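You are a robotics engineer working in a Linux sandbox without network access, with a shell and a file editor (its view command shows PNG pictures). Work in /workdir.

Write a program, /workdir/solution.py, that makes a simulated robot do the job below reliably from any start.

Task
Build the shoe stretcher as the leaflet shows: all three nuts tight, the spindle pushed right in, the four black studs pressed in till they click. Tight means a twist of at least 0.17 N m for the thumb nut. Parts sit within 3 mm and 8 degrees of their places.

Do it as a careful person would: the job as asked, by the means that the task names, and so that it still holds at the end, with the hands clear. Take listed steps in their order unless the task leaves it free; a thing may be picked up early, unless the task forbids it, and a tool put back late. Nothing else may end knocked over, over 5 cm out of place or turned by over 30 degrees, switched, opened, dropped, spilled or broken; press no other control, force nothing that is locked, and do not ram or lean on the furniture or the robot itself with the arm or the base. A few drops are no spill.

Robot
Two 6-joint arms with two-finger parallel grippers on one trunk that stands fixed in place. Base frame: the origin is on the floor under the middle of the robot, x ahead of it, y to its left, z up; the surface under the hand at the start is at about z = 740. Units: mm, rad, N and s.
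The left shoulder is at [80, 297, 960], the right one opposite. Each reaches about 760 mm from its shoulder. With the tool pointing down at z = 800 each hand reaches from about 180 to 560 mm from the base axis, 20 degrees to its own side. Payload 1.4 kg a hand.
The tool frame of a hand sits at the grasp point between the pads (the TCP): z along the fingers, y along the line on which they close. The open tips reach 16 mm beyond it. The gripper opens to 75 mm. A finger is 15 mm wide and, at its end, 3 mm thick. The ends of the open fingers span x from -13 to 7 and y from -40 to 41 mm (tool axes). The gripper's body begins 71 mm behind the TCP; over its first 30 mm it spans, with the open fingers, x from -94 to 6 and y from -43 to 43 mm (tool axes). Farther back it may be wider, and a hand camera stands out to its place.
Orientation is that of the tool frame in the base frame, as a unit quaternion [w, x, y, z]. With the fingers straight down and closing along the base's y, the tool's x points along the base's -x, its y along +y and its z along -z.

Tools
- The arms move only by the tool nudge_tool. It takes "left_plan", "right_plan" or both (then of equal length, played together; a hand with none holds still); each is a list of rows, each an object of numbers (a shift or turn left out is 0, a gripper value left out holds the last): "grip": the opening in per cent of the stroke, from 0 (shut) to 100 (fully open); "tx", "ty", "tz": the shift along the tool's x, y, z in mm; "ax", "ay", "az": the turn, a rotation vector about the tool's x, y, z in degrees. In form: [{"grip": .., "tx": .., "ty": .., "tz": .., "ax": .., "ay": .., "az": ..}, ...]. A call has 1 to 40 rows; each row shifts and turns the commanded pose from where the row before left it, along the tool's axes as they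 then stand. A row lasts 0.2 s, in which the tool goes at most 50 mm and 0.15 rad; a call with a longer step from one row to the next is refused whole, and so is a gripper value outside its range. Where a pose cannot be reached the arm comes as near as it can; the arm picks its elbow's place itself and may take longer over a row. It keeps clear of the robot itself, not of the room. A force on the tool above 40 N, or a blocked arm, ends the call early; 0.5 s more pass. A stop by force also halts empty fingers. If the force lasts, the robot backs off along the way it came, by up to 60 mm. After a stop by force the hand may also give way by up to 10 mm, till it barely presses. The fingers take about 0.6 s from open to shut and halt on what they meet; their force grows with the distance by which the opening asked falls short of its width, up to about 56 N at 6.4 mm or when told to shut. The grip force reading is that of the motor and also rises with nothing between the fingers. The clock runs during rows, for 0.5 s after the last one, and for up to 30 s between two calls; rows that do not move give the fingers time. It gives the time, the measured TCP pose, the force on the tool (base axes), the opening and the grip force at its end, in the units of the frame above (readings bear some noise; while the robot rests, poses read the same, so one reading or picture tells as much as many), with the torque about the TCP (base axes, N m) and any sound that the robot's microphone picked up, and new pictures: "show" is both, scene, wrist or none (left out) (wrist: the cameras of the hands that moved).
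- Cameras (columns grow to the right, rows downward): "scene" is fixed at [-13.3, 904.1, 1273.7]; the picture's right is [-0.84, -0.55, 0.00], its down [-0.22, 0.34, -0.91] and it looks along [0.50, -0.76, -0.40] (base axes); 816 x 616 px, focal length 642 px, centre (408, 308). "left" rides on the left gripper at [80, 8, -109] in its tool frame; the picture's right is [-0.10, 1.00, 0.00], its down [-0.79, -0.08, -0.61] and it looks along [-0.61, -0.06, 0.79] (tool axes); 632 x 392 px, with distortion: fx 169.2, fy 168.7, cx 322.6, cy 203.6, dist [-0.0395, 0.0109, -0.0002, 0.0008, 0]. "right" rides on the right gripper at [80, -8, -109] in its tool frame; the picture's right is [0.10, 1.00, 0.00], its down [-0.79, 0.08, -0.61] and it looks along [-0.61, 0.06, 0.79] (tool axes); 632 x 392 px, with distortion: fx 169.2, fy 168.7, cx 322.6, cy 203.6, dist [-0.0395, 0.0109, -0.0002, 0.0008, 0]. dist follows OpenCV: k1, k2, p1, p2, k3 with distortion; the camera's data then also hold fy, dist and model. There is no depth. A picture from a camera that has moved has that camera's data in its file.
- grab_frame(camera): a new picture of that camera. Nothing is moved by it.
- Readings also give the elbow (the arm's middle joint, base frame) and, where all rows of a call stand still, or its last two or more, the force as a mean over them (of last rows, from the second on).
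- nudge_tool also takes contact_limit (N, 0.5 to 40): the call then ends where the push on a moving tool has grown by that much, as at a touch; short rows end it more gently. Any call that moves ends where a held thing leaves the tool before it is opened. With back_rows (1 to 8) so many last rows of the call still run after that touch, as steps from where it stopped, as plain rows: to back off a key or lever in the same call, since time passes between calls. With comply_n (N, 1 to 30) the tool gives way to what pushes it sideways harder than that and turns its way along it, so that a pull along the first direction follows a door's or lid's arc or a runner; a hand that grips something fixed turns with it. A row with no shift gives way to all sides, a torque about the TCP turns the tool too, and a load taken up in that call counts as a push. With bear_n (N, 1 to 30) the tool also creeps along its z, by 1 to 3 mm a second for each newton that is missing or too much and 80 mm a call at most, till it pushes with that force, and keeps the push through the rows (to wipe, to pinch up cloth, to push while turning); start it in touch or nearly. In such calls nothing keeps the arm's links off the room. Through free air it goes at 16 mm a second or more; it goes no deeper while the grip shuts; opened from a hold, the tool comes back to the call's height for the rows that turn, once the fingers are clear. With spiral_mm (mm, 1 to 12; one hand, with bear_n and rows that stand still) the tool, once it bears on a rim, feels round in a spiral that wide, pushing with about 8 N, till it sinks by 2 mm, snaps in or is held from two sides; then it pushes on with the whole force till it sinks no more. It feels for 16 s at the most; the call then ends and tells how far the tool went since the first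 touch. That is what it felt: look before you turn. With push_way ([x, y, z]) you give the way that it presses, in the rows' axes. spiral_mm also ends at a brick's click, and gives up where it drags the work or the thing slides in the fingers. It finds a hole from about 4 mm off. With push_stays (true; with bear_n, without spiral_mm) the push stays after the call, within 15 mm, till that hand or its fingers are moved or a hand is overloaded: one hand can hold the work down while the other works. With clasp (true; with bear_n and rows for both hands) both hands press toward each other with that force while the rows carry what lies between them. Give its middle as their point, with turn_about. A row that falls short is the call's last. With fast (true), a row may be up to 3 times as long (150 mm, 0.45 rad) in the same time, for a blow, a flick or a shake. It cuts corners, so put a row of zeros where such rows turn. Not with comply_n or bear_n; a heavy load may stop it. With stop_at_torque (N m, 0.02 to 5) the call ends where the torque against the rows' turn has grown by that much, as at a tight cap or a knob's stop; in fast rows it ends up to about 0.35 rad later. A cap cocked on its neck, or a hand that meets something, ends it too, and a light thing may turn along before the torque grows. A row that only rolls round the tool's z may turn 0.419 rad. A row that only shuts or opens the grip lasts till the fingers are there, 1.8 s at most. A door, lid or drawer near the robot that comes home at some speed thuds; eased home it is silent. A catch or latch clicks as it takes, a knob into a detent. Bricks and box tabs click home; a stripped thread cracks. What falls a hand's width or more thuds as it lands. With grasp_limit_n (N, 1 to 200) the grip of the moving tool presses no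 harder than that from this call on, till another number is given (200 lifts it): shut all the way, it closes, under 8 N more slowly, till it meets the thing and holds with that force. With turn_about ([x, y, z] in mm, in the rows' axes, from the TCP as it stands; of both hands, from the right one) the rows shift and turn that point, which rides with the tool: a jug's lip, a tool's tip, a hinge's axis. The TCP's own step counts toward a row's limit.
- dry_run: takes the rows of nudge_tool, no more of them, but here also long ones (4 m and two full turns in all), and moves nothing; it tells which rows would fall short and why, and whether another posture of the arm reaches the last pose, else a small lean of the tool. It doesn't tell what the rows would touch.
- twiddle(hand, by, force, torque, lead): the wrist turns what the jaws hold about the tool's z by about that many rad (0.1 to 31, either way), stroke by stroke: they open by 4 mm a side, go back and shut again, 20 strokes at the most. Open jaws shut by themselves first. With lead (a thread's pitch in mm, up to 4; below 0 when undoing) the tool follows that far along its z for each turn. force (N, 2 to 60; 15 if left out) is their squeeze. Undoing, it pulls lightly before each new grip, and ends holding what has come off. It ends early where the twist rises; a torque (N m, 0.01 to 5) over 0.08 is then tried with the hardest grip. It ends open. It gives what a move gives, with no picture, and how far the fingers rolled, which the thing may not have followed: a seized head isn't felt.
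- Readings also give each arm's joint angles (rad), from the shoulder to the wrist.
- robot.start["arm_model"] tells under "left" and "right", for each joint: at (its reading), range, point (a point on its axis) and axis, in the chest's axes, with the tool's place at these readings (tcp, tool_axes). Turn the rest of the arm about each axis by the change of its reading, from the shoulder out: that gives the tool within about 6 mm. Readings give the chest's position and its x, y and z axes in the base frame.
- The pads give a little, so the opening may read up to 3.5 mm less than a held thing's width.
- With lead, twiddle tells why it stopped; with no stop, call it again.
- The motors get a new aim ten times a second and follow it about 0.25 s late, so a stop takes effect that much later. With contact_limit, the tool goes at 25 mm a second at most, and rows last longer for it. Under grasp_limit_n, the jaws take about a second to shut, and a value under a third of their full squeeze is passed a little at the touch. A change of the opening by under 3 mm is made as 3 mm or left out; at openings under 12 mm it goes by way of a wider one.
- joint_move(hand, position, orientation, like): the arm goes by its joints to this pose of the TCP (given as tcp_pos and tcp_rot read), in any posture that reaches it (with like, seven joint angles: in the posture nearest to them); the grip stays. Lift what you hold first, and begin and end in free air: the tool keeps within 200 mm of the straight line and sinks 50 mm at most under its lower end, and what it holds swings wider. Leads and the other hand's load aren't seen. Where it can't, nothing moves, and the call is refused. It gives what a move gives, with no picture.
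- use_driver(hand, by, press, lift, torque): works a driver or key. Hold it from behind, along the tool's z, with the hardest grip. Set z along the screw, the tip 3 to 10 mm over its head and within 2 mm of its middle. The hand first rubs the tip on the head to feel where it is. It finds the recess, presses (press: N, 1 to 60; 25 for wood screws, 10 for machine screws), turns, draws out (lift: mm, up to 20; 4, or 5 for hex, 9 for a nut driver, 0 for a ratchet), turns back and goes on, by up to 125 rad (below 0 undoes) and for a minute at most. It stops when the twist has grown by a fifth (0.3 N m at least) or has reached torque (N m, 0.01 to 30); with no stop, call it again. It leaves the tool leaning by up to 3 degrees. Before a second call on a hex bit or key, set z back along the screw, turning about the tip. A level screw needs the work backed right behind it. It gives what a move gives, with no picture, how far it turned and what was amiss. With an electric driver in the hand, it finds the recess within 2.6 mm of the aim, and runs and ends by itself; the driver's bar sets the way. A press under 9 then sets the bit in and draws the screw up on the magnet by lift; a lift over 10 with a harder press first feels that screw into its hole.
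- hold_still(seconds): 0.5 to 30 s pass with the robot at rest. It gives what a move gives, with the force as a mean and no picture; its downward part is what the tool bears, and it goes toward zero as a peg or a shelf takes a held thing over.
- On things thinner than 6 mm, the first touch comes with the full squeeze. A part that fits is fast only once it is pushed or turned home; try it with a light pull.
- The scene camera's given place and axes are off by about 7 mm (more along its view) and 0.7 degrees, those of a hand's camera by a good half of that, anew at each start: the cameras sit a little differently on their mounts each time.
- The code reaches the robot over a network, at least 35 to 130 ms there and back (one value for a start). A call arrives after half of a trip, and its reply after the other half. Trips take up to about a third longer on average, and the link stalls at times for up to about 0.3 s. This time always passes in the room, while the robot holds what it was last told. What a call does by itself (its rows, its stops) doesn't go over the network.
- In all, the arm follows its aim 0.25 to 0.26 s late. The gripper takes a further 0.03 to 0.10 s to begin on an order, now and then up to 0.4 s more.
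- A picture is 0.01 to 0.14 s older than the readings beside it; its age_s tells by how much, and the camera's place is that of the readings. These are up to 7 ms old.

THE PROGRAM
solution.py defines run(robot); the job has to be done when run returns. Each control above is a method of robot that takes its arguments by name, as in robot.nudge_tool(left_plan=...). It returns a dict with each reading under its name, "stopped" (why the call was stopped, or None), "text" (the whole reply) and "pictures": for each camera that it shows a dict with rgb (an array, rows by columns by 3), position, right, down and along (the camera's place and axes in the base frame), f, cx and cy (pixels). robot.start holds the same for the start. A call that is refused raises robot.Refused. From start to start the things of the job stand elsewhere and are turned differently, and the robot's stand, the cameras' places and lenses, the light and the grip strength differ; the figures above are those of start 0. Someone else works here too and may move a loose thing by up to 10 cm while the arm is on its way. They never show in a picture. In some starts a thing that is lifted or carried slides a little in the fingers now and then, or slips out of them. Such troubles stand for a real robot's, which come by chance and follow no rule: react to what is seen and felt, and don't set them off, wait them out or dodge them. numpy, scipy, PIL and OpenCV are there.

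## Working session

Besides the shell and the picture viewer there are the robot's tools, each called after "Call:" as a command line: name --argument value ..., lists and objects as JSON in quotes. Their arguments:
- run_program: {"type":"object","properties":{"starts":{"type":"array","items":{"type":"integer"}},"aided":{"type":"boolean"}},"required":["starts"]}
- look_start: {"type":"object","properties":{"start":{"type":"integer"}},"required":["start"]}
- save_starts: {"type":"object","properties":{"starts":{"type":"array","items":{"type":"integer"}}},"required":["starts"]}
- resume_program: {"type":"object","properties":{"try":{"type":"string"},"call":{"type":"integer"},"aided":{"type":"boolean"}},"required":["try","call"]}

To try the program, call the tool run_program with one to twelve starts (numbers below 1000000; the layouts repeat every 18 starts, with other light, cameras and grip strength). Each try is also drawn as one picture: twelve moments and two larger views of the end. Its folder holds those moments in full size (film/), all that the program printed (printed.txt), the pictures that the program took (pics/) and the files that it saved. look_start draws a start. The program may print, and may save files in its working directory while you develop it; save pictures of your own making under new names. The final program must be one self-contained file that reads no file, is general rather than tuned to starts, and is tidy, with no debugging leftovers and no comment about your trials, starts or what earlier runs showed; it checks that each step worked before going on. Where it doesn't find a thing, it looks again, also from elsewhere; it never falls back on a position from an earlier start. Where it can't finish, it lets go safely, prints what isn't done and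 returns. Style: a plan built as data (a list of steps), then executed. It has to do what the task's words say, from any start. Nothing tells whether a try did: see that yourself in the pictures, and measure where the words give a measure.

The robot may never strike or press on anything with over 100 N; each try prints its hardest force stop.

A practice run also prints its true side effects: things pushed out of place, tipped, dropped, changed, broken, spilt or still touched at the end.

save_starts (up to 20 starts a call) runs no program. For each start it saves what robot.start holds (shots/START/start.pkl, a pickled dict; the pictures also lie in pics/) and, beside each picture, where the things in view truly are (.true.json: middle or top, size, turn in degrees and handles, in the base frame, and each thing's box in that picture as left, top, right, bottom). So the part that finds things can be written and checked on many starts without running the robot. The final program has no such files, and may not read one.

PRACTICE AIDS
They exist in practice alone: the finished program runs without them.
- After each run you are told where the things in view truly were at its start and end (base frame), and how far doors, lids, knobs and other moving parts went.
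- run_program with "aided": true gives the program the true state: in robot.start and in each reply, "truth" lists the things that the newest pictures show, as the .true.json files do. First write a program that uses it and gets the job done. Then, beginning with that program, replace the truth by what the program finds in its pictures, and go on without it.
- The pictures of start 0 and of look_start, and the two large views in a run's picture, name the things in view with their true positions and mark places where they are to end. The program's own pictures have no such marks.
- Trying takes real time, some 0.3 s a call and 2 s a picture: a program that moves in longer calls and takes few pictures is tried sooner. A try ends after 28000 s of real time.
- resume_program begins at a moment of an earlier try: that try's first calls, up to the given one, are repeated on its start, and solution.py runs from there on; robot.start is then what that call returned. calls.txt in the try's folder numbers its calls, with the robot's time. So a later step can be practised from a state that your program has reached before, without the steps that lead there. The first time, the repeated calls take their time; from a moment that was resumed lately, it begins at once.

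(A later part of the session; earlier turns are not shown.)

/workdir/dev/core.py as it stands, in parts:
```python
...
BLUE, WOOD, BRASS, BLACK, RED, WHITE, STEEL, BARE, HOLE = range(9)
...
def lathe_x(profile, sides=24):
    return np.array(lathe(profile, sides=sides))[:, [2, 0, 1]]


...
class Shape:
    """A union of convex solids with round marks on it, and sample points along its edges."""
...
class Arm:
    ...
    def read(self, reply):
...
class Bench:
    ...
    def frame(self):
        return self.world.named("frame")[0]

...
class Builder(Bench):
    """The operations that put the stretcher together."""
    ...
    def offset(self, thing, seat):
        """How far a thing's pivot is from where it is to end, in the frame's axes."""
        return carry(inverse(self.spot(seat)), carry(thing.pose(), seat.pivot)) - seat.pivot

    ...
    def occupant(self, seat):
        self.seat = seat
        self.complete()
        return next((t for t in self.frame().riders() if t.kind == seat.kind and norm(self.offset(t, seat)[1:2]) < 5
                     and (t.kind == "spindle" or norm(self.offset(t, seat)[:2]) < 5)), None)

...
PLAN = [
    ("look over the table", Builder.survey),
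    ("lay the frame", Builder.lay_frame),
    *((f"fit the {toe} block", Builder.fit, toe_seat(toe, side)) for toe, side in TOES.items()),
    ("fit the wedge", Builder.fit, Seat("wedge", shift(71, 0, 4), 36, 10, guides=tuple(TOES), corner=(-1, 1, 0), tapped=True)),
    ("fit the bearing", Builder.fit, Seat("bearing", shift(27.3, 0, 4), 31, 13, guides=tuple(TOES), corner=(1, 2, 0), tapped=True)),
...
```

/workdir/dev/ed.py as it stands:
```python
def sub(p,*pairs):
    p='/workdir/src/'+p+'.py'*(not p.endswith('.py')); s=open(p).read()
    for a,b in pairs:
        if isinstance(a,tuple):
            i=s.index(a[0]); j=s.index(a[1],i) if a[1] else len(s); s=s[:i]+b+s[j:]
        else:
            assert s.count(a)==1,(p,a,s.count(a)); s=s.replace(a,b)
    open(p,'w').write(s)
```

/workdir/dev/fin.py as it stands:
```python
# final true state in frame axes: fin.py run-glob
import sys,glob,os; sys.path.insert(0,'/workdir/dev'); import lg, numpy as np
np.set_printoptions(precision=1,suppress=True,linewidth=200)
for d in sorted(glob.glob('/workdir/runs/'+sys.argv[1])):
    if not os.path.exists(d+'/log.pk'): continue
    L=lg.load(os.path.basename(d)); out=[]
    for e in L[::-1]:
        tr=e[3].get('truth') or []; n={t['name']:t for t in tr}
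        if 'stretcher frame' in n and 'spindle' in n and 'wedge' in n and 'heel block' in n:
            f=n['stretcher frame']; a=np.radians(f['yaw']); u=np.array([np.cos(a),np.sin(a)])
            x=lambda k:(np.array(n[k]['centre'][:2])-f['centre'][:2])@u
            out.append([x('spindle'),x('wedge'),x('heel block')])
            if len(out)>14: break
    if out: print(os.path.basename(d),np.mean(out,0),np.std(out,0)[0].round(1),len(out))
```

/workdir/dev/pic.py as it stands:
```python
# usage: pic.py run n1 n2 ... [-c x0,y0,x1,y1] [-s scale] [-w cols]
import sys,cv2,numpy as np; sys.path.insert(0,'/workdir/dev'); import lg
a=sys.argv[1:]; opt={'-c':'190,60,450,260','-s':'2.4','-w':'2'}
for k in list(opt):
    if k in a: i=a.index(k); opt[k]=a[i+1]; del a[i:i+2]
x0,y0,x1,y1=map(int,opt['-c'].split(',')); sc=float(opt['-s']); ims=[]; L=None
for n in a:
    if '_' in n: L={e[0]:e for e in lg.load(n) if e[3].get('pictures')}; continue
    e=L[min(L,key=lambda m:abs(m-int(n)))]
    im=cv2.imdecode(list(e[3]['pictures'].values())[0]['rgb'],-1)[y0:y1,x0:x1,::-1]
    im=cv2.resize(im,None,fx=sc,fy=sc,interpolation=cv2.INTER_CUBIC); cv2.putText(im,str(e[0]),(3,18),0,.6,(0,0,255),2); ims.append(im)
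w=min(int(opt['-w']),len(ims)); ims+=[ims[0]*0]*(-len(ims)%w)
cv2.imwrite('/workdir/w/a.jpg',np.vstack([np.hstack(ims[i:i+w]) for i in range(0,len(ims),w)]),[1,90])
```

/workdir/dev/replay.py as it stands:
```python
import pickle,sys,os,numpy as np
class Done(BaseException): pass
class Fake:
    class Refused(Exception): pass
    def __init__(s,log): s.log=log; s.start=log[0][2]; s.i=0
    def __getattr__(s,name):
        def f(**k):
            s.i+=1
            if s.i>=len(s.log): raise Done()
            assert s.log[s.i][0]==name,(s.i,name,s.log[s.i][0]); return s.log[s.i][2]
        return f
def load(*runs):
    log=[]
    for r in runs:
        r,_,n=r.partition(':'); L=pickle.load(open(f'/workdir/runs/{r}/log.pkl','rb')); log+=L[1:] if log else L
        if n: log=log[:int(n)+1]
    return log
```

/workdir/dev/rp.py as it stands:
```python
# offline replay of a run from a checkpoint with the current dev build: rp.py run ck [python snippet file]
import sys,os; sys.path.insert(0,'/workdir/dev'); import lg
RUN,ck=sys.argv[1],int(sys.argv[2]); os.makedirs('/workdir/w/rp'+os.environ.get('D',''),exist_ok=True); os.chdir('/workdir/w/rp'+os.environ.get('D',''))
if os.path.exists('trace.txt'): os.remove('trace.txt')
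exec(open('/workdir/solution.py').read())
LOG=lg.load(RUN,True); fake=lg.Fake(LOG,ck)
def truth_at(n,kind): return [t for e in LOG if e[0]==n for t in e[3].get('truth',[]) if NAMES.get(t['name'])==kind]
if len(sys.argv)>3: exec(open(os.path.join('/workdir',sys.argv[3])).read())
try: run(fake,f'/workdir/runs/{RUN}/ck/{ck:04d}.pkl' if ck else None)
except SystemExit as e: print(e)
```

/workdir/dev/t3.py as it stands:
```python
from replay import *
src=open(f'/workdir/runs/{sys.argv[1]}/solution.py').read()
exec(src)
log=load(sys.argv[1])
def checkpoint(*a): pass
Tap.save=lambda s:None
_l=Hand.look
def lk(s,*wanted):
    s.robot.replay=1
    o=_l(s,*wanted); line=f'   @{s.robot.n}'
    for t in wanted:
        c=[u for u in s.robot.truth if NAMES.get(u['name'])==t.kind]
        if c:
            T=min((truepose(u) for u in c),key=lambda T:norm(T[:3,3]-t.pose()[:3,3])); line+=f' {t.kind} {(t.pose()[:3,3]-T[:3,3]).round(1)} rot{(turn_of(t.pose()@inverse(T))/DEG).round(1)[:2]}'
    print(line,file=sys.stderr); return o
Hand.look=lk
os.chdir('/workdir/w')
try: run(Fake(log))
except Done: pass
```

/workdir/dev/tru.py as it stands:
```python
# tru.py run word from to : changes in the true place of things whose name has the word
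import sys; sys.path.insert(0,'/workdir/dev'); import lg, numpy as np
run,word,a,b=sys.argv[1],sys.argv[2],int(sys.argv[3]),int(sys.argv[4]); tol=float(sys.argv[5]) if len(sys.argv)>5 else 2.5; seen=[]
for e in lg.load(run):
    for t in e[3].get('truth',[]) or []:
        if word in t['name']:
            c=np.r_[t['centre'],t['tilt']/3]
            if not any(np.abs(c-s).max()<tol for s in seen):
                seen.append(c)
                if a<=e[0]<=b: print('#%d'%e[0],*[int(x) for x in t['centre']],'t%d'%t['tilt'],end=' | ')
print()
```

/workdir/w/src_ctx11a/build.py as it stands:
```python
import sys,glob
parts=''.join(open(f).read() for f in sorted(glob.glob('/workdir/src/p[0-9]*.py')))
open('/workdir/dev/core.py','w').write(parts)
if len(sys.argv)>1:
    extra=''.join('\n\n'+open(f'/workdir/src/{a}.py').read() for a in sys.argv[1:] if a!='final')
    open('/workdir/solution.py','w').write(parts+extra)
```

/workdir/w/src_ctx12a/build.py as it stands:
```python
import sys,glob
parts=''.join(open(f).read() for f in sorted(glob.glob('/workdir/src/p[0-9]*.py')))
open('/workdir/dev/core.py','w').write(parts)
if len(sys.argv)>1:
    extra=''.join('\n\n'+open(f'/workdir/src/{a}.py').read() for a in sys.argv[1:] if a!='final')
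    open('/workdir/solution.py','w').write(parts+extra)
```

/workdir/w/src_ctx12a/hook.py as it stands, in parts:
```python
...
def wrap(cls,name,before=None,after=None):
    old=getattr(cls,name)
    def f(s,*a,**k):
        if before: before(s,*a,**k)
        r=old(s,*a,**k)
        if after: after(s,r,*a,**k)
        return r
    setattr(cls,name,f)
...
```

```bash
cd /workdir; cp -r src w/src_ctx13a; cat > w/e1.py <<'EOF'
from ed import sub
sub('p1_shapes',(('''    "spindle": Shape([(lathe_x([(3.85, -58.4)''','''    "board": Shape('''),'''    "spindle": Shape([(lathe_x([(3.85, -65), (3.85, 117.7), (2.1, 120.2)], 16), STEEL),
                      (lathe_x([(8.3, -64), (8.7, -74)]), RED),
                      (lathe_x([(8.7, -74), (12.35, -95), (12.1, -112), (10.8, -116), (7, -119.7)]), RED)],
                     crease=70, axis=X),
'''))
EOF
cd dev; PYTHONPATH=. python ../w/e1.py; cd ../src; python build.py lab hook; cd ..; cat src/p3_see.py | sed -n 1,330p
```

```text
# ---------------------------------------------------------------- pictures

GAMMA = 2.0


def sample(image, pixels):
    pixels = pixels.astype(np.float32)
    return cv2.remap(image, pixels[..., 0], pixels[..., 1], cv2.INTER_LINEAR, borderMode=cv2.BORDER_REPLICATE)


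def step_up(value, width):
    return 0.5 + 0.5 * np.tanh(value / width)


def steepness(profiles):
    """The relative change of brightness and hue along rows of colours."""
    change = (profiles[:, 2:] - profiles[:, :-2]) / profiles.mean(1, keepdims=True)
    level = change.mean(2, keepdims=True)
    return np.sqrt(level[..., 0] ** 2 + 1.5 * ((change - level) ** 2).sum(2))


@dataclass
class Outline:
    """Edge points of a shape in a picture. On a shiny rod, the highlight may be taken for the edge."""
    points: np.ndarray
    pixels: np.ndarray
    normals: np.ndarray
    rim: np.ndarray
    colour: np.ndarray
    weight: np.ndarray
    shiny: np.ndarray


class View:
    """A picture with the pose of its camera."""

    def __init__(self, picture):
        self.focal = np.array([picture["f"], picture.get("fy", picture["f"])])
        self.centre = np.array([picture["cx"], picture["cy"]]) - 0.5
        self.lens = np.array(picture.get("dist", [0] * 5), float)
        levels = np.asarray(picture["rgb"], np.float32) + 20
        self.image, self.light = (cv2.GaussianBlur(field, (0, 0), 0.5) for field in (levels, levels ** GAMMA))
        self.size = np.array(self.image.shape[1::-1])
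        axes = np.array([picture["right"], picture["down"], picture["along"]]).T
        self.pose = pose(picture["position"], Rotation.from_matrix(axes).as_matrix())
        self.colours, self.blurred = None, {}

    def pixels(self, seen):
        """Where points given in the camera's axes fall."""
        x = seen[..., :2] / np.maximum(seen[..., 2:], 1e-3)
        r2 = np.minimum((x * x).sum(-1, keepdims=True), 8)
        k1, k2, p1, p2 = self.lens[:4]
        skew = 2 * x[..., :1] * x[..., 1:] * [p1, p2] + (r2 + 2 * x * x) * [p2, p1]
        return (x * (1 + k1 * r2 + k2 * r2 * r2) + skew) * self.focal + self.centre

    def project(self, points):
        return self.pixels(carry(inverse(self.pose), points))

    def inside(self, pixels, margin=3):
        return (pixels > margin).all(-1) & (pixels < self.size - 1 - margin).all(-1)

    def ground(self, pixels, height=TABLE):
        """Where the pixels' rays meet a level plane; rays that miss it end far away."""
        matrix = np.array([[self.focal[0], 0, self.centre[0]], [0, self.focal[1], self.centre[1]], [0, 0, 1]])
        x = cv2.undistortPointsIter(np.asarray(pixels, float).reshape(-1, 1, 2), matrix, self.lens,
                                    None, None, (1, 20, 0)).reshape(-1, 2)
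        rays = np.c_[x, np.ones(len(x))] @ self.pose[:3, :3].T
        return self.pose[:3, 3] + rays * (height - self.pose[2, 3]) / np.minimum(rays[:, 2:], -1e-3)

    def table_tone(self, known=None):
        """The colour of the bare table, as logarithms; a known tone picks the pixels that show it."""
        grid = np.mgrid[10:self.size[0]:12, 10:self.size[1] // 2:6].reshape(2, -1).T
        tones = np.log(self.image[grid[:, 1], grid[:, 0]])
        if known is None:
            ahead = tones[(np.abs(self.ground(grid)[:, :2] - (600, 0)) < (200, 330)).all(1)]
            ahead = ahead[ahead.mean(1) > np.median(ahead.mean(1)) - 0.25]
            known = ahead[np.argsort(ahead[:, 0] - ahead[:, 2])[len(ahead) // 4]]
        bare = (np.ptp(tones - known, axis=1) < 0.06) & (np.abs((tones - known).mean(1)) < 0.35)
        return np.median(tones[bare], 0) if bare.sum() > 100 else known

    def sort_colours(self, tone):
        """Rates every pixel for each material, by how it differs from the table's tone."""
        r, g, b = np.moveaxis(np.log(self.image) - self.table_tone(tone), 2, 0).astype(np.float32)
        warmth, flush, level = r - b, r - 2 * g + b, (r + g + b) / 3
        warm, blue = step_up(warmth - 0.24, 0.08), step_up(-warmth - 0.3, 0.14)
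        red, brass = warm * step_up(flush - 0.2, 0.1), warm * step_up(-flush - 0.24, 0.08)
        bare = step_up(0.055 - np.hypot(warmth, flush), 0.015) * step_up(0.38 - np.abs(level), 0.05)
        lit = cv2.blur(level * bare, (81, 81)) / (cv2.blur(bare, (81, 81)) + 0.02)
        black = step_up(lit - level - 0.22, 0.09) * step_up(0.3 - np.abs(warmth), 0.06)
        maps = {BLUE: blue, WOOD: warm - red - brass, BRASS: brass, BLACK: black, RED: red, STEEL: 1 - warm,
                WHITE: step_up(level - 0.2, 0.08) * step_up(0.08 - np.abs(warmth - 0.14), 0.02), BARE: bare}
        self.colours = np.stack([maps[c] for c in sorted(maps)], -1)

    def soft_colours(self, blur):
        if blur not in self.blurred:
            self.blurred[blur] = cv2.GaussianBlur(self.colours, (0, 0), blur)
        return self.blurred[blur]

    def outline(self, shape, T, screens=(), spacing=1.5):
        """The shape's edge points that no screen, a (shape, pose) pair, hides."""
        eye = self.pose[:3, 3]
        i, rim = shape.visible(carry(inverse(T), eye))
        M = inverse(self.pose) @ T
        seen = carry(M, shape.points[i])
        pixels = self.pixels(seen)
        along = (self.pixels(seen + 0.2 * shape.tangents[i] @ M[:3, :3].T) - pixels) / 0.2
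        normals = unit(along[:, ::-1] * [1, -1])
        outward = shape.face_b[i] + shape.face_a[i] * (shape.colour[i] != HOLE)[:, None]
        normals *= np.sign(((self.pixels(seen + 0.2 * outward @ M[:3, :3].T) - pixels) * normals).sum(1))[:, None]
        weight = shape.lengths[i] * norm(along) / spacing
        keep = (seen[:, 2] > 15) & self.inside(pixels) & (i * 0.618034 % 1 < weight)
        points, middle = carry(T, shape.points[i]), carry(T, shape.middle) - eye
        for screen, S in screens:
            other = carry(S, screen.middle) - eye
            cone = screen.radius / norm(other) + shape.radius / norm(middle)
            if keep.any() and (cone > 0.9 or norm(unit(other) - unit(middle)) < 1.3 * cone):
                back = inverse(S)
                keep[keep] = ~screen.hides(carry(back, eye), carry(back, points[keep]))
        colour = shape.colour[i[keep]]
        return Outline(points[keep], pixels[keep], normals[keep], rim[keep], colour, np.clip(weight[keep], 1, 2),
                       (colour == STEEL) & ~shape.sharp[i[keep]])

    def share_shown(self, shape, T, screens):
        share = self.outline(shape, T, screens).rim.sum() / max(self.outline(shape, T).rim.sum(), 1)
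        return share * self.inside(self.project(carry(T, shape.probes))).mean()

    def edges(self, outline, reach):
        """For each outline point, how far off the picture's nearest edge is and how strong it is."""
        steps = np.arange(-reach - 1, reach + 1.01, 0.5)
        lines = outline.pixels[:, None] + steps[:, None] * outline.normals[:, None]
        aside = outline.normals[:, None, ::-1] * [0.7, -0.7]
        profile = sum(sample(self.light, lines + k * aside) for k in (-1, 0, 1))
        slope, contrast = steepness(profile), steepness(profile ** (1 / GAMMA))
        inner, steps = slope[:, 1:-1], steps[2:-2]
        peaks = (inner >= slope[:, 2:]) & (inner > slope[:, :-2])
        best = np.argmax(peaks * np.sqrt(contrast[:, 1:-1]) * np.exp(-0.5 * (steps / (0.8 * reach)) ** 2), axis=1)
        rows = np.arange(len(best))
        a, b, c = (slope[rows, best + k] for k in range(3))
        offset = steps[best] + 0.25 * (a - c) / np.minimum(a - 2 * b + c, -1e-6)
        return np.clip(offset, -reach, reach), contrast[rows, best + 1] * peaks.any(1)

    def evidence(self, outline, reach, T):
        """Normal equations for the small move, in the axes of T, that lays the outline on the edges."""
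        if len(outline.points) < 6:
            return np.zeros((6, 6)), np.zeros(6)
        offset, strength = self.edges(outline, reach)
        seen = carry(inverse(self.pose), outline.points)
        axes = (inverse(self.pose) @ T)[:3, :3].T
        slide = ((self.pixels(seen + 0.01 * axes[:, None]) - outline.pixels) * outline.normals).sum(2).T / 0.01
        rows = np.c_[np.cross(carry(inverse(T), outline.points), slide), slide]
        weight = outline.weight * np.clip((strength - 0.03) / 0.12, 0, 1) / (1 + (offset / max(reach / 3, 0.5)) ** 2) ** 2
        weight *= np.where(outline.colour == STEEL, 1.2, 2.0) * min(1, 4 / np.sqrt(len(weight)))
        return rows.T @ (rows * weight[:, None]), rows.T @ (weight * offset)

    def agreement(self, outline):
        """From 0 to 1: how well edges and colours bear the outline out."""
        if outline.rim.sum() < 6:
            return 0.0
        offset, strength = self.edges(outline, 2)
        hit = np.clip((strength - 0.03) / 0.05, 0, 1) * np.exp(-0.5 * (offset / 0.55) ** 2)
        spots = np.rint(outline.pixels - 1.3 * outline.normals).astype(int)[outline.rim]
        filled = self.colours[spots[:, 1], spots[:, 0], outline.colour[outline.rim]].mean()
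        weights = outline.weight * np.where(outline.shiny, 0.25, np.where(outline.rim, 1, 0.5))
        return float(np.average(hit, weights=weights) * min(1, filled / 0.5))

    def support(self, outline):
        """How much of the picture speaks for an outline."""
        return max(self.agreement(outline) - 0.15, 0) * outline.weight.sum()

    def search(self, outline, T, doubt, rounds=6, tries=250):
        """The pose near T that best fits the colours; doubt is a covariance of moves in the axes of T."""
        use = outline.rim & ((outline.colour != STEEL) | (outline.colour[outline.rim] == STEEL).all())
        if use.sum() < 6:
            return T
        points, normals, colour = carry(inverse(T), outline.points[use]), outline.normals[use], outline.colour[use]
        root, M = np.linalg.cholesky(doubt + 1e-10 * np.eye(6)), inverse(self.pose) @ T
        first = np.clip(np.sqrt(np.diag(doubt)[3:].max()) * self.focal[0] / norm(M[:3, 3]), 1, 6)
        mean, width, dice = np.zeros(6), np.ones(6), np.random.default_rng(0)
        for k in range(rounds):
            blur = max(1, round(first * 0.65 ** k))
            draws = mean + dice.normal(size=(tries, 6)) * width
            moves = draws @ root.T
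            moved = points @ Rotation.from_rotvec(moves[:, :3]).as_matrix().transpose(0, 2, 1) + moves[:, None, 3:]
            pixels, colours = self.pixels(carry(M, moved)), self.soft_colours(blur)
            spots = [np.clip(np.rint(pixels + s * blur * normals).astype(int), 0, self.size - 1) for s in (-1.2, 1.2)]
            within, without = (colours[p[..., 1], p[..., 0], colour] for p in spots)
            score = (within - without).mean(1) - 0.003 * (draws ** 2).sum(1)
            best = draws[np.argsort(-score)[:tries // 15]]
            mean, width = best.mean(0), 1.1 * best.std(0) + 0.1 * width
        return T @ nudge(root @ mean)

    def refine(self, shape, T, doubt, screens=(), reaches=(3, 2, 1.5)):
        """The pose near T that best fits the edges."""
        moved = np.zeros(6)
        for reach in reaches:
            H, g = self.evidence(self.outline(shape, T, screens), reach, T)
            step = np.linalg.solve(np.eye(6) + doubt @ H, doubt @ (g + H @ moved)) - moved
            T, moved = T @ nudge(step), moved + step
        return T

    def patches(self, shape, T):
        """The convex pieces of the shape's silhouette, as corner pixels."""
        seen = [carry(inverse(self.pose) @ T, corners) for corners in shape.corners]
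        seen = [points[points[:, 2] > 10] for points in seen]
        return [cv2.convexHull(self.pixels(points).astype(np.float32)) for points in seen if len(points) > 2]

    def covered(self, bodies):
        """The mask of the pixels that bodies cover."""
        return cv2.dilate(paint([patch for body in bodies for patch in self.patches(*body)], self.size), None)

    def chart(self, field, points):
        """The values of a picture's field at places in the room; 0 where they are out of view."""
        seen = carry(inverse(self.pose), points)
        pixels = self.pixels(seen)
        return sample(field, pixels) * (self.inside(pixels) & (seen[..., 2] > 0.35 * norm(seen)))

    def shadow(self, shape, T, height):
        """The convex pieces of the silhouette without its steel pins, cast from the eye onto a level plane."""
        eye = self.pose[:3, 3]
        rays = [carry(T, corners) - eye for corners, colour in zip(shape.corners, shape.colours)
                if colour != STEEL or set(shape.colours) == {STEEL}]
        return [cv2.convexHull((eye + ray * (height - eye[2]) / np.minimum(ray[:, 2:], -1))[:, :2].astype(np.float32))
                for ray in rays]

    def guesses(self, shape, up, colour, field, blob):
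        """Poses on the table in which the shape's silhouette fits a blob, each with its gain. A black part merges
        with its shadow, so that its silhouette does not tell how it is turned."""
        rest = shape.lying(up)
        centre = carry(rest, shape.body_centre(colour))
        height, rest = TABLE + centre[2], shift(*-centre[:2]) @ rest
        spots = self.ground(blob, height)[:, :2]
        low, high = spots.min(0), spots.max(0)
        extent = np.ptp(np.vstack(self.shadow(shape, flat(*spots.mean(0)) @ rest, height)), axis=0).max()
        if not 0.2 < (high - low).max() / extent < 4:
            return []
        cell, origin = extent / 40, low - extent
        grid = np.moveaxis(np.indices(((high - origin + extent) / cell).astype(int)[::-1])[::-1], 0, 2) * cell + origin
        window = self.chart(field, np.dstack([grid, np.full(grid.shape[:2], height)]))

        def cover(T):
            gain, share, step = slide(self.shadow(shape, T, height), window, origin, cell)
            return gain, share, shift(*step) @ T

        upright = abs(unit(up) @ (Z if shape.axis is None else shape.axis)) > 0.99
        span = 360 if not upright else 1 if shape.axis is not None else 180 if shape.twofold else 360
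        ring = [cover(flat(*spots.mean(0), yaw) @ rest) for yaw in range(0, span, 12)]
        if colour == BLACK and upright:
            return [(max(fit[0] for fit in ring), T) for _, share, T in ring[::2] if share > 0.45]
        found = []
        for k, (gain, share, T) in enumerate(ring):
            if share > 0.15 and gain >= max(ring[k - 1][0], ring[(k + 1) % len(ring)][0]):
                for yaws in ((-5, 0, 5), (-2, 0, 2))[:1 + (shape.radius > 100)]:
                    turned = [spin(Z, yaw, carry(T, shape.middle)) @ T for yaw in yaws]
                    gain, share, T = max(map(cover, turned), key=lambda fit: fit[0])
                if share > 0.45:
                    found.append((gain, T))
        return sorted(found, key=lambda guess: -guess[0])[:4]

    def best_guesses(self, look, shape, fallen, field, blob):
        found = [guess for up in (look.rests + look.slants if fallen else look.rests[:1])
                 for guess in self.guesses(shape, up, look.colour, field, blob)]
        return [T for gain, T in found if gain > 0.8 * max(gain for gain, _ in found)]

    def raised(self, shape, T, heights):
        """The pose that looks like one on the table but lies on whatever a height map shows there."""
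        ray = carry(T, shape.middle) - self.pose[:3, 3]
        return shift(*ray / ray[2] * min(np.median(lookup(heights, carry(T, shape.probes))) - TABLE, 14)) @ T

    def hole_pairs(self, free, area):
        """Poses of the link plate on the table, from pairs of dark spots as far apart as its holes."""
        centre = area[0] if area else self.ground([self.centre - (0, 80)])[0]
        grid = np.moveaxis(np.mgrid[-220:220:1.25, -220:220:1.25], 0, 2) + centre[:2]
        points, level = np.dstack([grid, np.full(grid.shape[:2], TABLE + 3.6)]), np.log(self.image).mean(2)
        ring = cv2.getStructuringElement(cv2.MORPH_ELLIPSE, (9, 9))
        darkness = cv2.morphologyEx(self.chart(level, points), cv2.MORPH_BLACKHAT, ring)
        darkness = cv2.GaussianBlur(darkness, (0, 0), 1.5) * self.chart(np.float32(free), points)
        peaks = (darkness == cv2.dilate(darkness, ring)) & (darkness > 0.08) & (grid[..., 0] > PLATFORM_EDGE)
        spots = sorted(zip(-darkness[peaks], map(tuple, grid[peaks])))[:40]
        pairs = [(np.array(a), np.array(b)) for (_, b), (_, a) in itertools.combinations(spots, 2)
                 if abs(norm(np.subtract(a, b)) - 49) < 4]
        return [flat(*(a + b) / 2, np.arctan2(*(b - a)[::-1]) / DEG + 90) for a, b in pairs[:12]]

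    def blobs(self, colour, free, floor, area):
        """The pixels of each patch of a colour that borders on bare table or on the floor mask, largest first."""
        mask = cv2.morphologyEx((self.colours[..., colour] > 0.5) * free, cv2.MORPH_OPEN, np.ones((3, 3)))
        _, labels, stats, middles = cv2.connectedComponentsWithStats(mask)
        outside = cv2.dilate(mask, np.ones((5, 5))) == 0
        for k in 1 + np.argsort(-stats[1:, cv2.CC_STAT_AREA]):
            spot = self.ground(middles[k], TABLE + 12)[0]
            if stats[k, cv2.CC_STAT_AREA] >= 12 and within_reach(spot) and (not area or norm(spot - area[0]) < area[1]):
                around = outside & (cv2.dilate((labels == k).astype(np.uint8), np.ones((11, 11))) > 0)
                if np.maximum(self.colours[around, BARE], floor[around]).sum() > 0.2 * around.sum():
                    yield np.argwhere(labels == k)[:, ::-1]


def within_reach(spot):
    return spot[0] > 170 and abs(spot[1]) < 650 and min(norm((spot - arm_base(side))[:2]) for side in (1, -1)) < 800


def paint(patches, size, origin=0.0, scale=1.0):
    mask = np.zeros(np.array(size, int)[::-1], np.uint8)
    for patch in patches:
        cv2.fillConvexPoly(mask, np.rint(np.clip((patch - origin) * scale, -5e3, 5e3) * 8).astype(np.int32), 1, shift=3)
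    return mask


def slide(patches, window, origin, cell):
    """Slides a silhouette over a charted field: how well it fits at best, the mean under it, and the step to there."""
    corners = np.vstack(patches).reshape(-1, 2)
    low, size = corners.min(0) - 3 * cell, (np.ptp(corners, axis=0) / cell).astype(int) + 8
    if np.any(size[::-1] > window.shape):
        return 0, 0, np.zeros(2)
    inner = paint(patches, 2 * size, low - cell / 4, 2 / cell).astype(np.float32)
    inner = cv2.resize(cv2.erode(inner, None) / 2 + inner / 2, None, fx=0.5, fy=0.5)
    template = inner - (cv2.dilate(inner, np.ones((5, 5))) - cv2.dilate(inner, None))
    _, gain, _, (x, y) = cv2.minMaxLoc(cv2.matchTemplate(window, template, cv2.TM_CCORR))
    share = (window[y:y + size[1], x:x + size[0]] * inner).sum() / max(inner.sum(), 1)
    return gain / np.abs(template).sum(), share, origin + np.array([x, y]) * cell - low
```

```bash
cd /workdir; grep -n "spindle" runs/028_start38/trace.txt | cut -c1-170 | head -40; echo; grep -n "spindle" runs/028_start47/trace.txt | cut -c1-170 | head -50
```

```text
255:=== #498 t895 cpu127 push the spindle in 0
256:#498 plan spindle [465. 174. 763.] y-83 left [464. 188. 771.] z[ 0.  0. -1.] yaw-83 skew0 w8 o32
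257:#502  look l board:T0.64 spindle:F0.43
258:#502  LOST spindle [466. 173. 763.] y-83
259:#504  observe ['spindle'] False 
260:#504  choose spindle False 0.48 moved [ 0. -0. -0. -0. -0.  0.]
261:#504  choose spindle False 0.23 moved [ 0.  0. -0. -0. -0.  0.]
262:#504  observe ['spindle'] True 
263:#506  observe ['spindle'] False 
264:#506  choose spindle False 0.43 moved [ 0.  0. -0. -0.  0.  0.]
265:#506  observe ['spindle'] True 
266:#508  observe ['spindle'] False 
267:#508  choose spindle False 0.41 moved [-0. -0. -0. -0.  0.  0.]
268:#508  choose spindle False 0.00 moved [ 0. -0. -0. -0. -0.  0.]
269:#508  observe ['spindle'] True 
270:#511  observe ['spindle'] False 
271:#511  choose spindle False 0.19 moved [-0.  0. -0. -0.  0.  0.]
272:#511  choose spindle False 0.20 moved [-0.  0.  0. -0. -0.  0.]
273:#511  observe ['spindle'] True 
274:#514  observe ['spindle'] False 
275:#514  observe ['spindle'] True 
276:#517  observe ['spindle'] False 
277:#517  choose spindle False 0.49 moved [ 0. -0. -0. -0.  0.  0.]
278:#517  choose spindle False 0.06 moved [-0.  0. -0. -0.  0. -0.]
279:#517  observe ['spindle'] True 
280:#520  observe ['spindle'] False 
281:#520  observe ['spindle'] True 
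282:#523  observe ['spindle'] False 
283:#523  choose spindle False 0.00 moved [-0.  0.  0. -0.  0.  0.]
284:#523  choose spindle False 0.00 moved [-0. -0.  0. -0.  0.  0.]
285:#523  observe ['spindle'] True 
286:#526  observe ['spindle'] False 
287:#526  choose spindle False 0.00 moved [ 0.  0. -0. -0.  0.  0.]
288:#526  choose spindle False 0.00 moved [ 0.  0.  0. -0.  0. -0.]
289:#526  observe ['spindle'] True 
290:#528  observe ['spindle'] False 
291:#528  choose spindle False 0.00 moved [-0. -0. -0. -0.  0.  0.]
292:#528  observe ['spindle'] True 
293:#530  observe ['spindle'] False spind0.00
294:#530 plan spindle [491. 180. 749.] y-79 left [491. 196. 761.] z[-0.2 -0.2 -1. ] yaw-76 skew0 w8 o32

249:=== #452 t840 cpu100 push the spindle in 0
250:#452 plan spindle [655. 382. 764.] y-93 left [651. 397. 771.] z[ 0.5 -0.  -0.9] yaw-93 skew0 w8 o32
251:#455  look l board:T0.62 spindle:F0.50
252:#455  LOST spindle [654. 384. 764.] y-93
253:#458  observe ['spindle'] False 
254:#458  choose spindle False 0.36 moved [ 0.  0. -0.  0.  0.  0.]
255:#458  observe ['spindle'] True 
256:#460  observe ['spindle'] False 
257:#460  choose spindle False 0.38 moved [0. 0. 0. 0. 0. 0.]
258:#460  observe ['spindle'] True 
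259:#463  observe ['spindle'] False 
260:#463  observe ['spindle'] True 
261:#467  observe ['spindle'] False 
262:#467  choose spindle False 0.13 moved [-0.  0.  0.  0.  0.  0.]
263:#467  observe ['spindle'] True 
264:#470  observe ['spindle'] False 
265:#470  observe ['spindle'] True 
266:#473  observe ['spindle'] False 
267:#473  choose spindle False 0.00 moved [0. 0. 0. 0. 0. 0.]
268:#473  observe ['spindle'] True 
269:#475  observe ['spindle'] False 
270:#475  choose spindle False 0.37 moved [ 0.  0. -0.  0.  0.  0.]
271:#475  choose spindle False 0.00 moved [ 0. -0. -0.  0.  0.  0.]
272:#475  observe ['spindle'] True 
273:#477  observe ['spindle'] False 
274:#477  choose spindle False 0.41 moved [ 0.  0. -0.  0. -0.  0.]
275:#477  observe ['spindle'] True 
276:#480  observe ['spindle'] False 
277:#480  choose spindle False 0.15 moved [ 0. -0. -0.  0. -0.  0.]
278:#480  observe ['spindle'] True 
279:#482  observe ['spindle'] False 
280:#482  choose spindle False 0.00 moved [-0. -0. -0.  0. -0.  0.]
281:#482  observe ['spindle'] True 
282:#484  observe ['spindle'] False 
283:#484  observe ['spindle'] True 
284:#488  observe ['spindle'] False 
285:#488  observe ['spindle'] True 
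286:#491  observe ['spindle'] False 
287:#491  choose spindle False 0.19 moved [ 0.  0. -0.  0. -0.  0.]
288:#491  observe ['spindle'] True 
289:#494  observe ['spindle'] False 
290:#494  observe ['spindle'] True 
291:#496  observe ['spindle'] False 
292:#496  observe ['spindle'] True 
293:#499  observe ['spindle'] False 
294:#499  observe ['spindle'] True 
295:#501  observe ['spindle'] False 
296:#501  observe ['spindle'] True 
297:#503  observe ['spindle'] False 
298:#503  observe ['spindle'] True 
```

```bash
cd /workdir; export OMP_NUM_THREADS=1 OPENBLAS_NUM_THREADS=1; cat w/s2.py; cat dev/lg.py; for r in 38:498 47:452; do python dev/rp.py 028_start${r%:*} ${r#*:} w/s2.py 2>&1 | tail -2; head -8 w/rp/trace.txt | cut -c1-170; done; grep -n "push the spindle" runs/028_start*/trace.txt | cut -c1-100 | grep " 0$"
```

```text
GAMMA=float(os.environ.get('G',2.0)); END=int(os.environ.get('END',9999))
class Tol:
    class Refused(Exception): pass
    def __init__(s,log,n):
        s.log=[e for e in log if e[0]>n and 'refused' not in e[3]]; s.replay=True; s.start=s.last=[e for e in log if e[0]<=n and 'left_tcp_pos' in e[3]][-1][3]; s.at=n
    def __getattr__(s,name):
        def f(**k):
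            if not s.log or s.at>END: raise SystemExit('log ended')
            if name!='grab_frame' and s.log[0][1]=='grab_frame': return s.last
            e=s.log.pop(0); s.at=e[0]
            if name!='grab_frame': s.last=e[3]
            elif k['camera'] not in e[3]['pictures']: raise SystemExit(f'other camera at {e[0]}')
            return e[3]
        return f
fake=Tol(LOG,ck)
_snap=Hand.snapshot
def snap(h):
    h.steady=True
    while fake.log and fake.log[0][1]!='grab_frame': h.call('hold_still',h.aim)
    h.steady=True; h.robot.n=fake.at
    return _snap(h)
Hand.snapshot=snap
import pickle,cv2,numpy as np
def load(run,pics=False):
    out=[]
    with open(f'/workdir/runs/{run}/log.pk','rb') as f:
        while True:
            try: e=pickle.load(f)
            except EOFError: break
            if pics:
                for p in (e[3].get('pictures') or {}).values(): p['rgb']=cv2.imdecode(p['rgb'],-1)
            out.append(e)
    return out
class Fake:
    """replays logged replies in order, from after call n"""
    class Refused(Exception): pass
    def __init__(s,log,n=0):
        s.log=[e for e in log if e[0]>n]; s.replay=True; s.start=[e for e in log if e[0]<=n and 't' in e[3]][-1][3]
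    def __getattr__(s,name):
        def f(**k):
            if not s.log: raise SystemExit('log ended')
            e=s.log.pop(0)
            if e[1]!=name: raise SystemExit(f'log diverges at {e[0]}: {e[1]} vs {name}')
            if 'refused' in e[3]: raise s.Refused(e[3]['refused'])
            return e[3]
        return f
#509 push the spindle in : the fingers did not get down beside the spindle
other camera at 514
=== #498 t895 cpu6 push the spindle in 0
#498 plan spindle [465. 174. 763.] y-83 left [464. 188. 771.] z[ 0.  0. -1.] yaw-83 skew0 w8 o32
#502  look l board:T0.79 spindle:T0.66
#504  look l spindle:T0.63
#505 SETBACK the fingers did not get down beside the spindle
=== #505 t923 cpu14 push the spindle in 1
#507 plan spindle [465. 174. 763.] y-83 left [464. 188. 771.] z[-0.  0. -1.] yaw-83 skew0 w8 o32
#506  look l board:T0.80 spindle:T0.63
#459 push the spindle in : the fingers did not get down beside the spindle
other camera at 463
=== #452 t840 cpu2 push the spindle in 0
#452 plan spindle [655. 382. 764.] y-93 left [651. 397. 771.] z[ 0.5 -0.  -0.9] yaw-93 skew0 w8 o32
#455  look l board:T0.76 spindle:T0.74
#458  look l spindle:T0.62
#459 SETBACK the fingers did not get down beside the spindle
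=== #459 t863 cpu7 push the spindle in 1
#461 plan spindle [655. 384. 765.] y-93 left [650. 399. 775.] z[ 0.5 -0.  -0.9] yaw-93 skew0 w8 o32
#460  look l board:T0.88 spindle:N0.62
runs/028_start38/trace.txt:255:=== #498 t895 cpu127 push the spindle in 0
runs/028_start40/trace.txt:239:=== #451 t850 cpu104 push the spindle in 0
runs/028_start41/trace.txt:287:=== #503 t942 cpu122 push the spindle in 0
runs/028_start46/trace.txt:263:=== #458 t884 cpu108 push the spindle in 0
runs/028_start47/trace.txt:249:=== #452 t840 cpu100 push the spindle in 0
runs/028_start50/trace.txt:270:=== #473 t918 cpu110 push the spindle in 0
runs/028_start51/trace.txt:273:=== #523 t953 cpu132 push the spindle in 0
runs/028_start52/trace.txt:267:=== #480 t952 cpu119 push the spindle in 0
runs/028_start53/trace.txt:239:=== #434 t827 cpu99 push the spindle in 0
runs/028_start61/trace.txt:254:=== #457 t883 cpu110 push the spindle in 0
```

```bash
cd /workdir; export OMP_NUM_THREADS=1 OPENBLAS_NUM_THREADS=1; cat > w/s4.py <<'EOF'
exec(open('/workdir/w/s2.py').read())
def _ps(b,r,seat):
    sp=b.occupant(seat); print('FINAL',b.offset(sp,seat),'score %.2f'%sp.score, 'frame %.2f'%b.frame().score); raise SystemExit
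wrap(Builder,'push_spindle',after=_ps)
PLAN[11]=(PLAN[11][0],Builder.push_spindle,PLAN[11][2])
EOF
for r in 40:451 41:503 50:473 51:523 52:480 53:434 61:457; do (D=$r python dev/rp.py 028_start${r%:*} ${r#*:} w/s4.py 2>&1 | tail -3 | sed "s/^/$r /"; grep -o "spindle:[TFN][0-9.]*" "w/rp$r/trace.txt" | tr '\n' ' '; echo ) ; done; python dev/fin.py '028*'; rm -rf w/rp??:*
```

```text
40:451 #458 push the spindle in : the fingers did not get down beside the spindle
40:451 #464 push the spindle in : the fingers did not get down beside the spindle
40:451 other camera at 468
spindle:T0.74 spindle:T0.65 spindle:T0.73 spindle:T0.60 spindle:T0.51 
41:503 FINAL [-0.5  0.2  0.7] score 0.78 frame 0.71
41:503 
spindle:T0.79 spindle:T0.81 spindle:T0.75 spindle:T0.78 spindle:T0.83 spindle:T0.86 spindle:T0.84 spindle:T0.78 
50:473 FINAL [ 0.4 -0.1  0. ] score 0.73 frame 0.66
50:473 
spindle:T0.58 spindle:T0.61 spindle:T0.56 spindle:T0.61 spindle:T0.80 spindle:T0.75 spindle:T0.78 spindle:T0.73 
51:523 FINAL [ 0. -0.  0.] score 0.52 frame 0.49
51:523 
spindle:T0.82 spindle:T0.85 spindle:T0.83 spindle:T0.80 spindle:T0.80 spindle:T0.71 spindle:T0.69 spindle:T0.52 
52:480 FINAL [0.5 0.4 0. ] score 0.85 frame 0.66
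52:480 
spindle:T0.81 spindle:T0.84 spindle:T0.80 spindle:T0.82 spindle:T0.84 spindle:T0.81 spindle:T0.73 spindle:T0.85 
53:434 FINAL [ 0.4  0.1 -0. ] score 0.79 frame 0.68
53:434 
spindle:T0.80 spindle:T0.79 spindle:T0.77 spindle:T0.74 spindle:T0.83 spindle:T0.83 spindle:T0.68 spindle:T0.79 
61:457 FINAL [ 0.3 -0.1  0. ] score 0.79 frame 0.75
61:457 
spindle:T0.78 spindle:T0.79 spindle:T0.80 spindle:T0.82 spindle:T0.81 spindle:T0.85 spindle:T0.74 spindle:T0.79 
028_start38 [-178.   73.  -91.] 0.0 15
028_start40 [-46.8  71.2 -92.3] 0.5 15
028_start41 [-46.1  71.1 -92.1] 0.0 15
028_start46 [-46.  71. -92.] 0.0 15
028_start47 [-339.6   72.   -92.1] 0.0 15
028_start50 [-46.8  71.3 -92.3] 0.5 15
028_start51 [-46.3  70.3 -92.4] 0.0 15
028_start52 [-47.1  71.8 -93.2] 0.0 15
028_start53 [-46.2  71.1 -91.8] 0.1 15
028_start61 [-45.8  72.4 -91.9] 0.1 15
028_start62 [-241. -194.  220.] 0.0 15
028_start67 [-237.1   71.8  -91.7] 0.2 15
```

```bash
cd /workdir; sed -n '/fit the left toe block 0/,$p' runs/028_start62/trace.txt | cut -c1-190 | head -60; python dev/tru.py 028_start62 left 0 200
```

```text
=== #88 t159 cpu31 fit the left toe block 0
#88 plan left toe [ 720. -156.  740.] y-66 right [ 689. -104.  761.] z[ 0.7 -0.2 -0.6] yaw-36 skew43 w25 o75
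#92  look r left toe:T0.82
#92  observe ['heel', 'left toe'] False heel0.00 left 0.82
#94  look r left toe:T0.82
#96 SETBACK the fingers did not close properly on the left toe
=== #96 t183 cpu39 fit the left toe block 1
#98 plan left toe [ 720. -156.  740.] y-66 right [ 689. -104.  761.] z[ 0.7 -0.2 -0.6] yaw-36 skew43 w25 o75
#101  look r left toe:T0.81
#101 plan left toe [ 740. -163.  740.] y-65 right [ 709. -114.  761.] z[ 0.8 -0.  -0.6] yaw-20 skew57 w25 o75
#103  look r left toe:T0.79
#105  look r left toe:T0.66
#107 SETBACK the fingers did not close properly on the left toe
=== #107 t217 cpu59 fit the left toe block 2
#109 plan left toe [ 744. -165.  740.] y-66 right [ 713. -115.  761.] z[ 0.8 -0.  -0.6] yaw-21 skew57 w25 o75
#112  look r left toe:T0.76
#112 SETBACK there is no way to bring the left toe
=== #112 t232 cpu76 fit the left toe block 3
#114 SETBACK there is no way to bring the left toe
=== #114 t242 cpu85 fit the left toe block 4
#116 SETBACK there is no way to bring the left toe
=== #116 t253 cpu95 fit the left toe block 5
#118 SETBACK there is no way to bring the left toe
=== #118 t264 cpu104 fit the left toe block 6
#120 nudge_tool right hand out of reach, approached as far as the arm can: row 1 (row 1: the arm is stretched; short by 11.0 mm and 0.0 rad)
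#121 SETBACK there is no way to bring the left toe
=== #121 t276 cpu114 fit the left toe block 7
#123 nudge_tool right hand out of reach, approached as far as the arm can: row 1 (row 1: the arm is stretched; short by 6.0 mm and 0.0 rad)
#124 SETBACK there is no way to bring the left toe
#126 nudge_tool right hand out of reach, approached as far as the arm can: row 2 (row 2: the arm is stretched; short by 11.0 mm and 0.0 rad)
#0 721 -159 758 t0 | #96 744 -168 758 t0 | #104 749 -167 758 t0 | #107 763 -180 758 t0 | 
```

```bash
cd /workdir; export OMP_NUM_THREADS=1; cat w/t3.py; python w/t3.py 028_start62 91 108 right; python dev/pic.py 028_start62 92 94 101 103 105 112 -c 170,40,480,290 -s 1.7 -w 3
```

```text
import sys; sys.path.insert(0,'/workdir/dev'); import lg, numpy as np
np.set_printoptions(precision=1,suppress=True,linewidth=200)
L=lg.load(sys.argv[1]); last=None
for e in L:
    if not int(sys.argv[2])<=e[0]<=int(sys.argv[3]): continue
    n={t['name']:t for t in e[3].get('truth') or []}
    s=''
    if e[1]=='grab_frame' and 'stretcher frame' in n and 'spindle' in n:
        f=n['stretcher frame']; a=np.radians(f['yaw']); u=np.array([np.cos(a),np.sin(a)])
        x=lambda k:(np.array(n[k]['centre'][:2])-f['centre'][:2])@u if k in n else np.nan
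        print(e[0],f['centre'],f['yaw'],np.array([x('spindle'),x('wedge'),x('brass bearing'),x('heel block')]),n['spindle']['centre'],n['spindle']['tilt'])
    elif e[1]!='grab_frame' and len(sys.argv)>4: h=sys.argv[4]; print('  ',e[0],e[1],e[3][h+'_tcp_pos'],e[3][h+'_force'],e[3][h+'_gripper_width'])
   91 hold_still [692.8, -103.1, 814.7] [0.6, -0.4, 0.1] 74.9
92 [412.0, 68.0, 766.0] -90.0 [-241. -194. -179.  220.] [703.0, 309.0, 764.0] 9
   93 nudge_tool [692.7, -103.0, 778.0] [0.2, 0.3, 1.5] 74.9
94 [412.0, 68.0, 766.0] -90.0 [-241. -194. -179.  220.] [703.0, 309.0, 764.0] 9
   95 nudge_tool [691.4, -103.2, 767.5] [0.6, 1.1, 1.1] 74.9
   96 nudge_tool [689.8, -105.0, 760.0] [1.7, 0.1, -0.4] 0.0
   97 nudge_tool [689.6, -105.1, 761.1] [-0.3, -1.3, -0.5] 12.2
   98 nudge_tool [689.7, -105.2, 807.1] [8.0, 3.4, -1.5] 12.2
   99 joint_move [689.2, -104.2, 806.9] [-5.2, -3.3, 0.5] 12.2
   100 nudge_tool [691.3, -104.6, 812.1] [0.1, 0.6, -1.0] 74.9
101 [412.0, 68.0, 766.0] -90.0 [-241. -194. -179.  220.] [703.0, 309.0, 764.0] 9
   102 nudge_tool [714.6, -113.8, 816.4] [0.6, -0.1, 1.7] 74.9
103 [412.0, 68.0, 766.0] -90.0 [-241. -194. -179.  220.] [703.0, 309.0, 764.0] 9
   104 nudge_tool [717.5, -113.9, 782.6] [-0.2, 0.0, 0.6] 74.9
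105 [412.0, 68.0, 766.0] -90.0 [-241. -194. -179.  220.] [703.0, 309.0, 764.0] 9
   106 nudge_tool [714.5, -114.7, 765.1] [-3.8, -1.9, 1.3] 74.9
   107 nudge_tool [715.5, -115.7, 763.3] [0.6, 0.2, 0.6] 0.0
   108 nudge_tool [715.6, -116.2, 762.3] [1.8, 0.2, 0.0] 12.2
```

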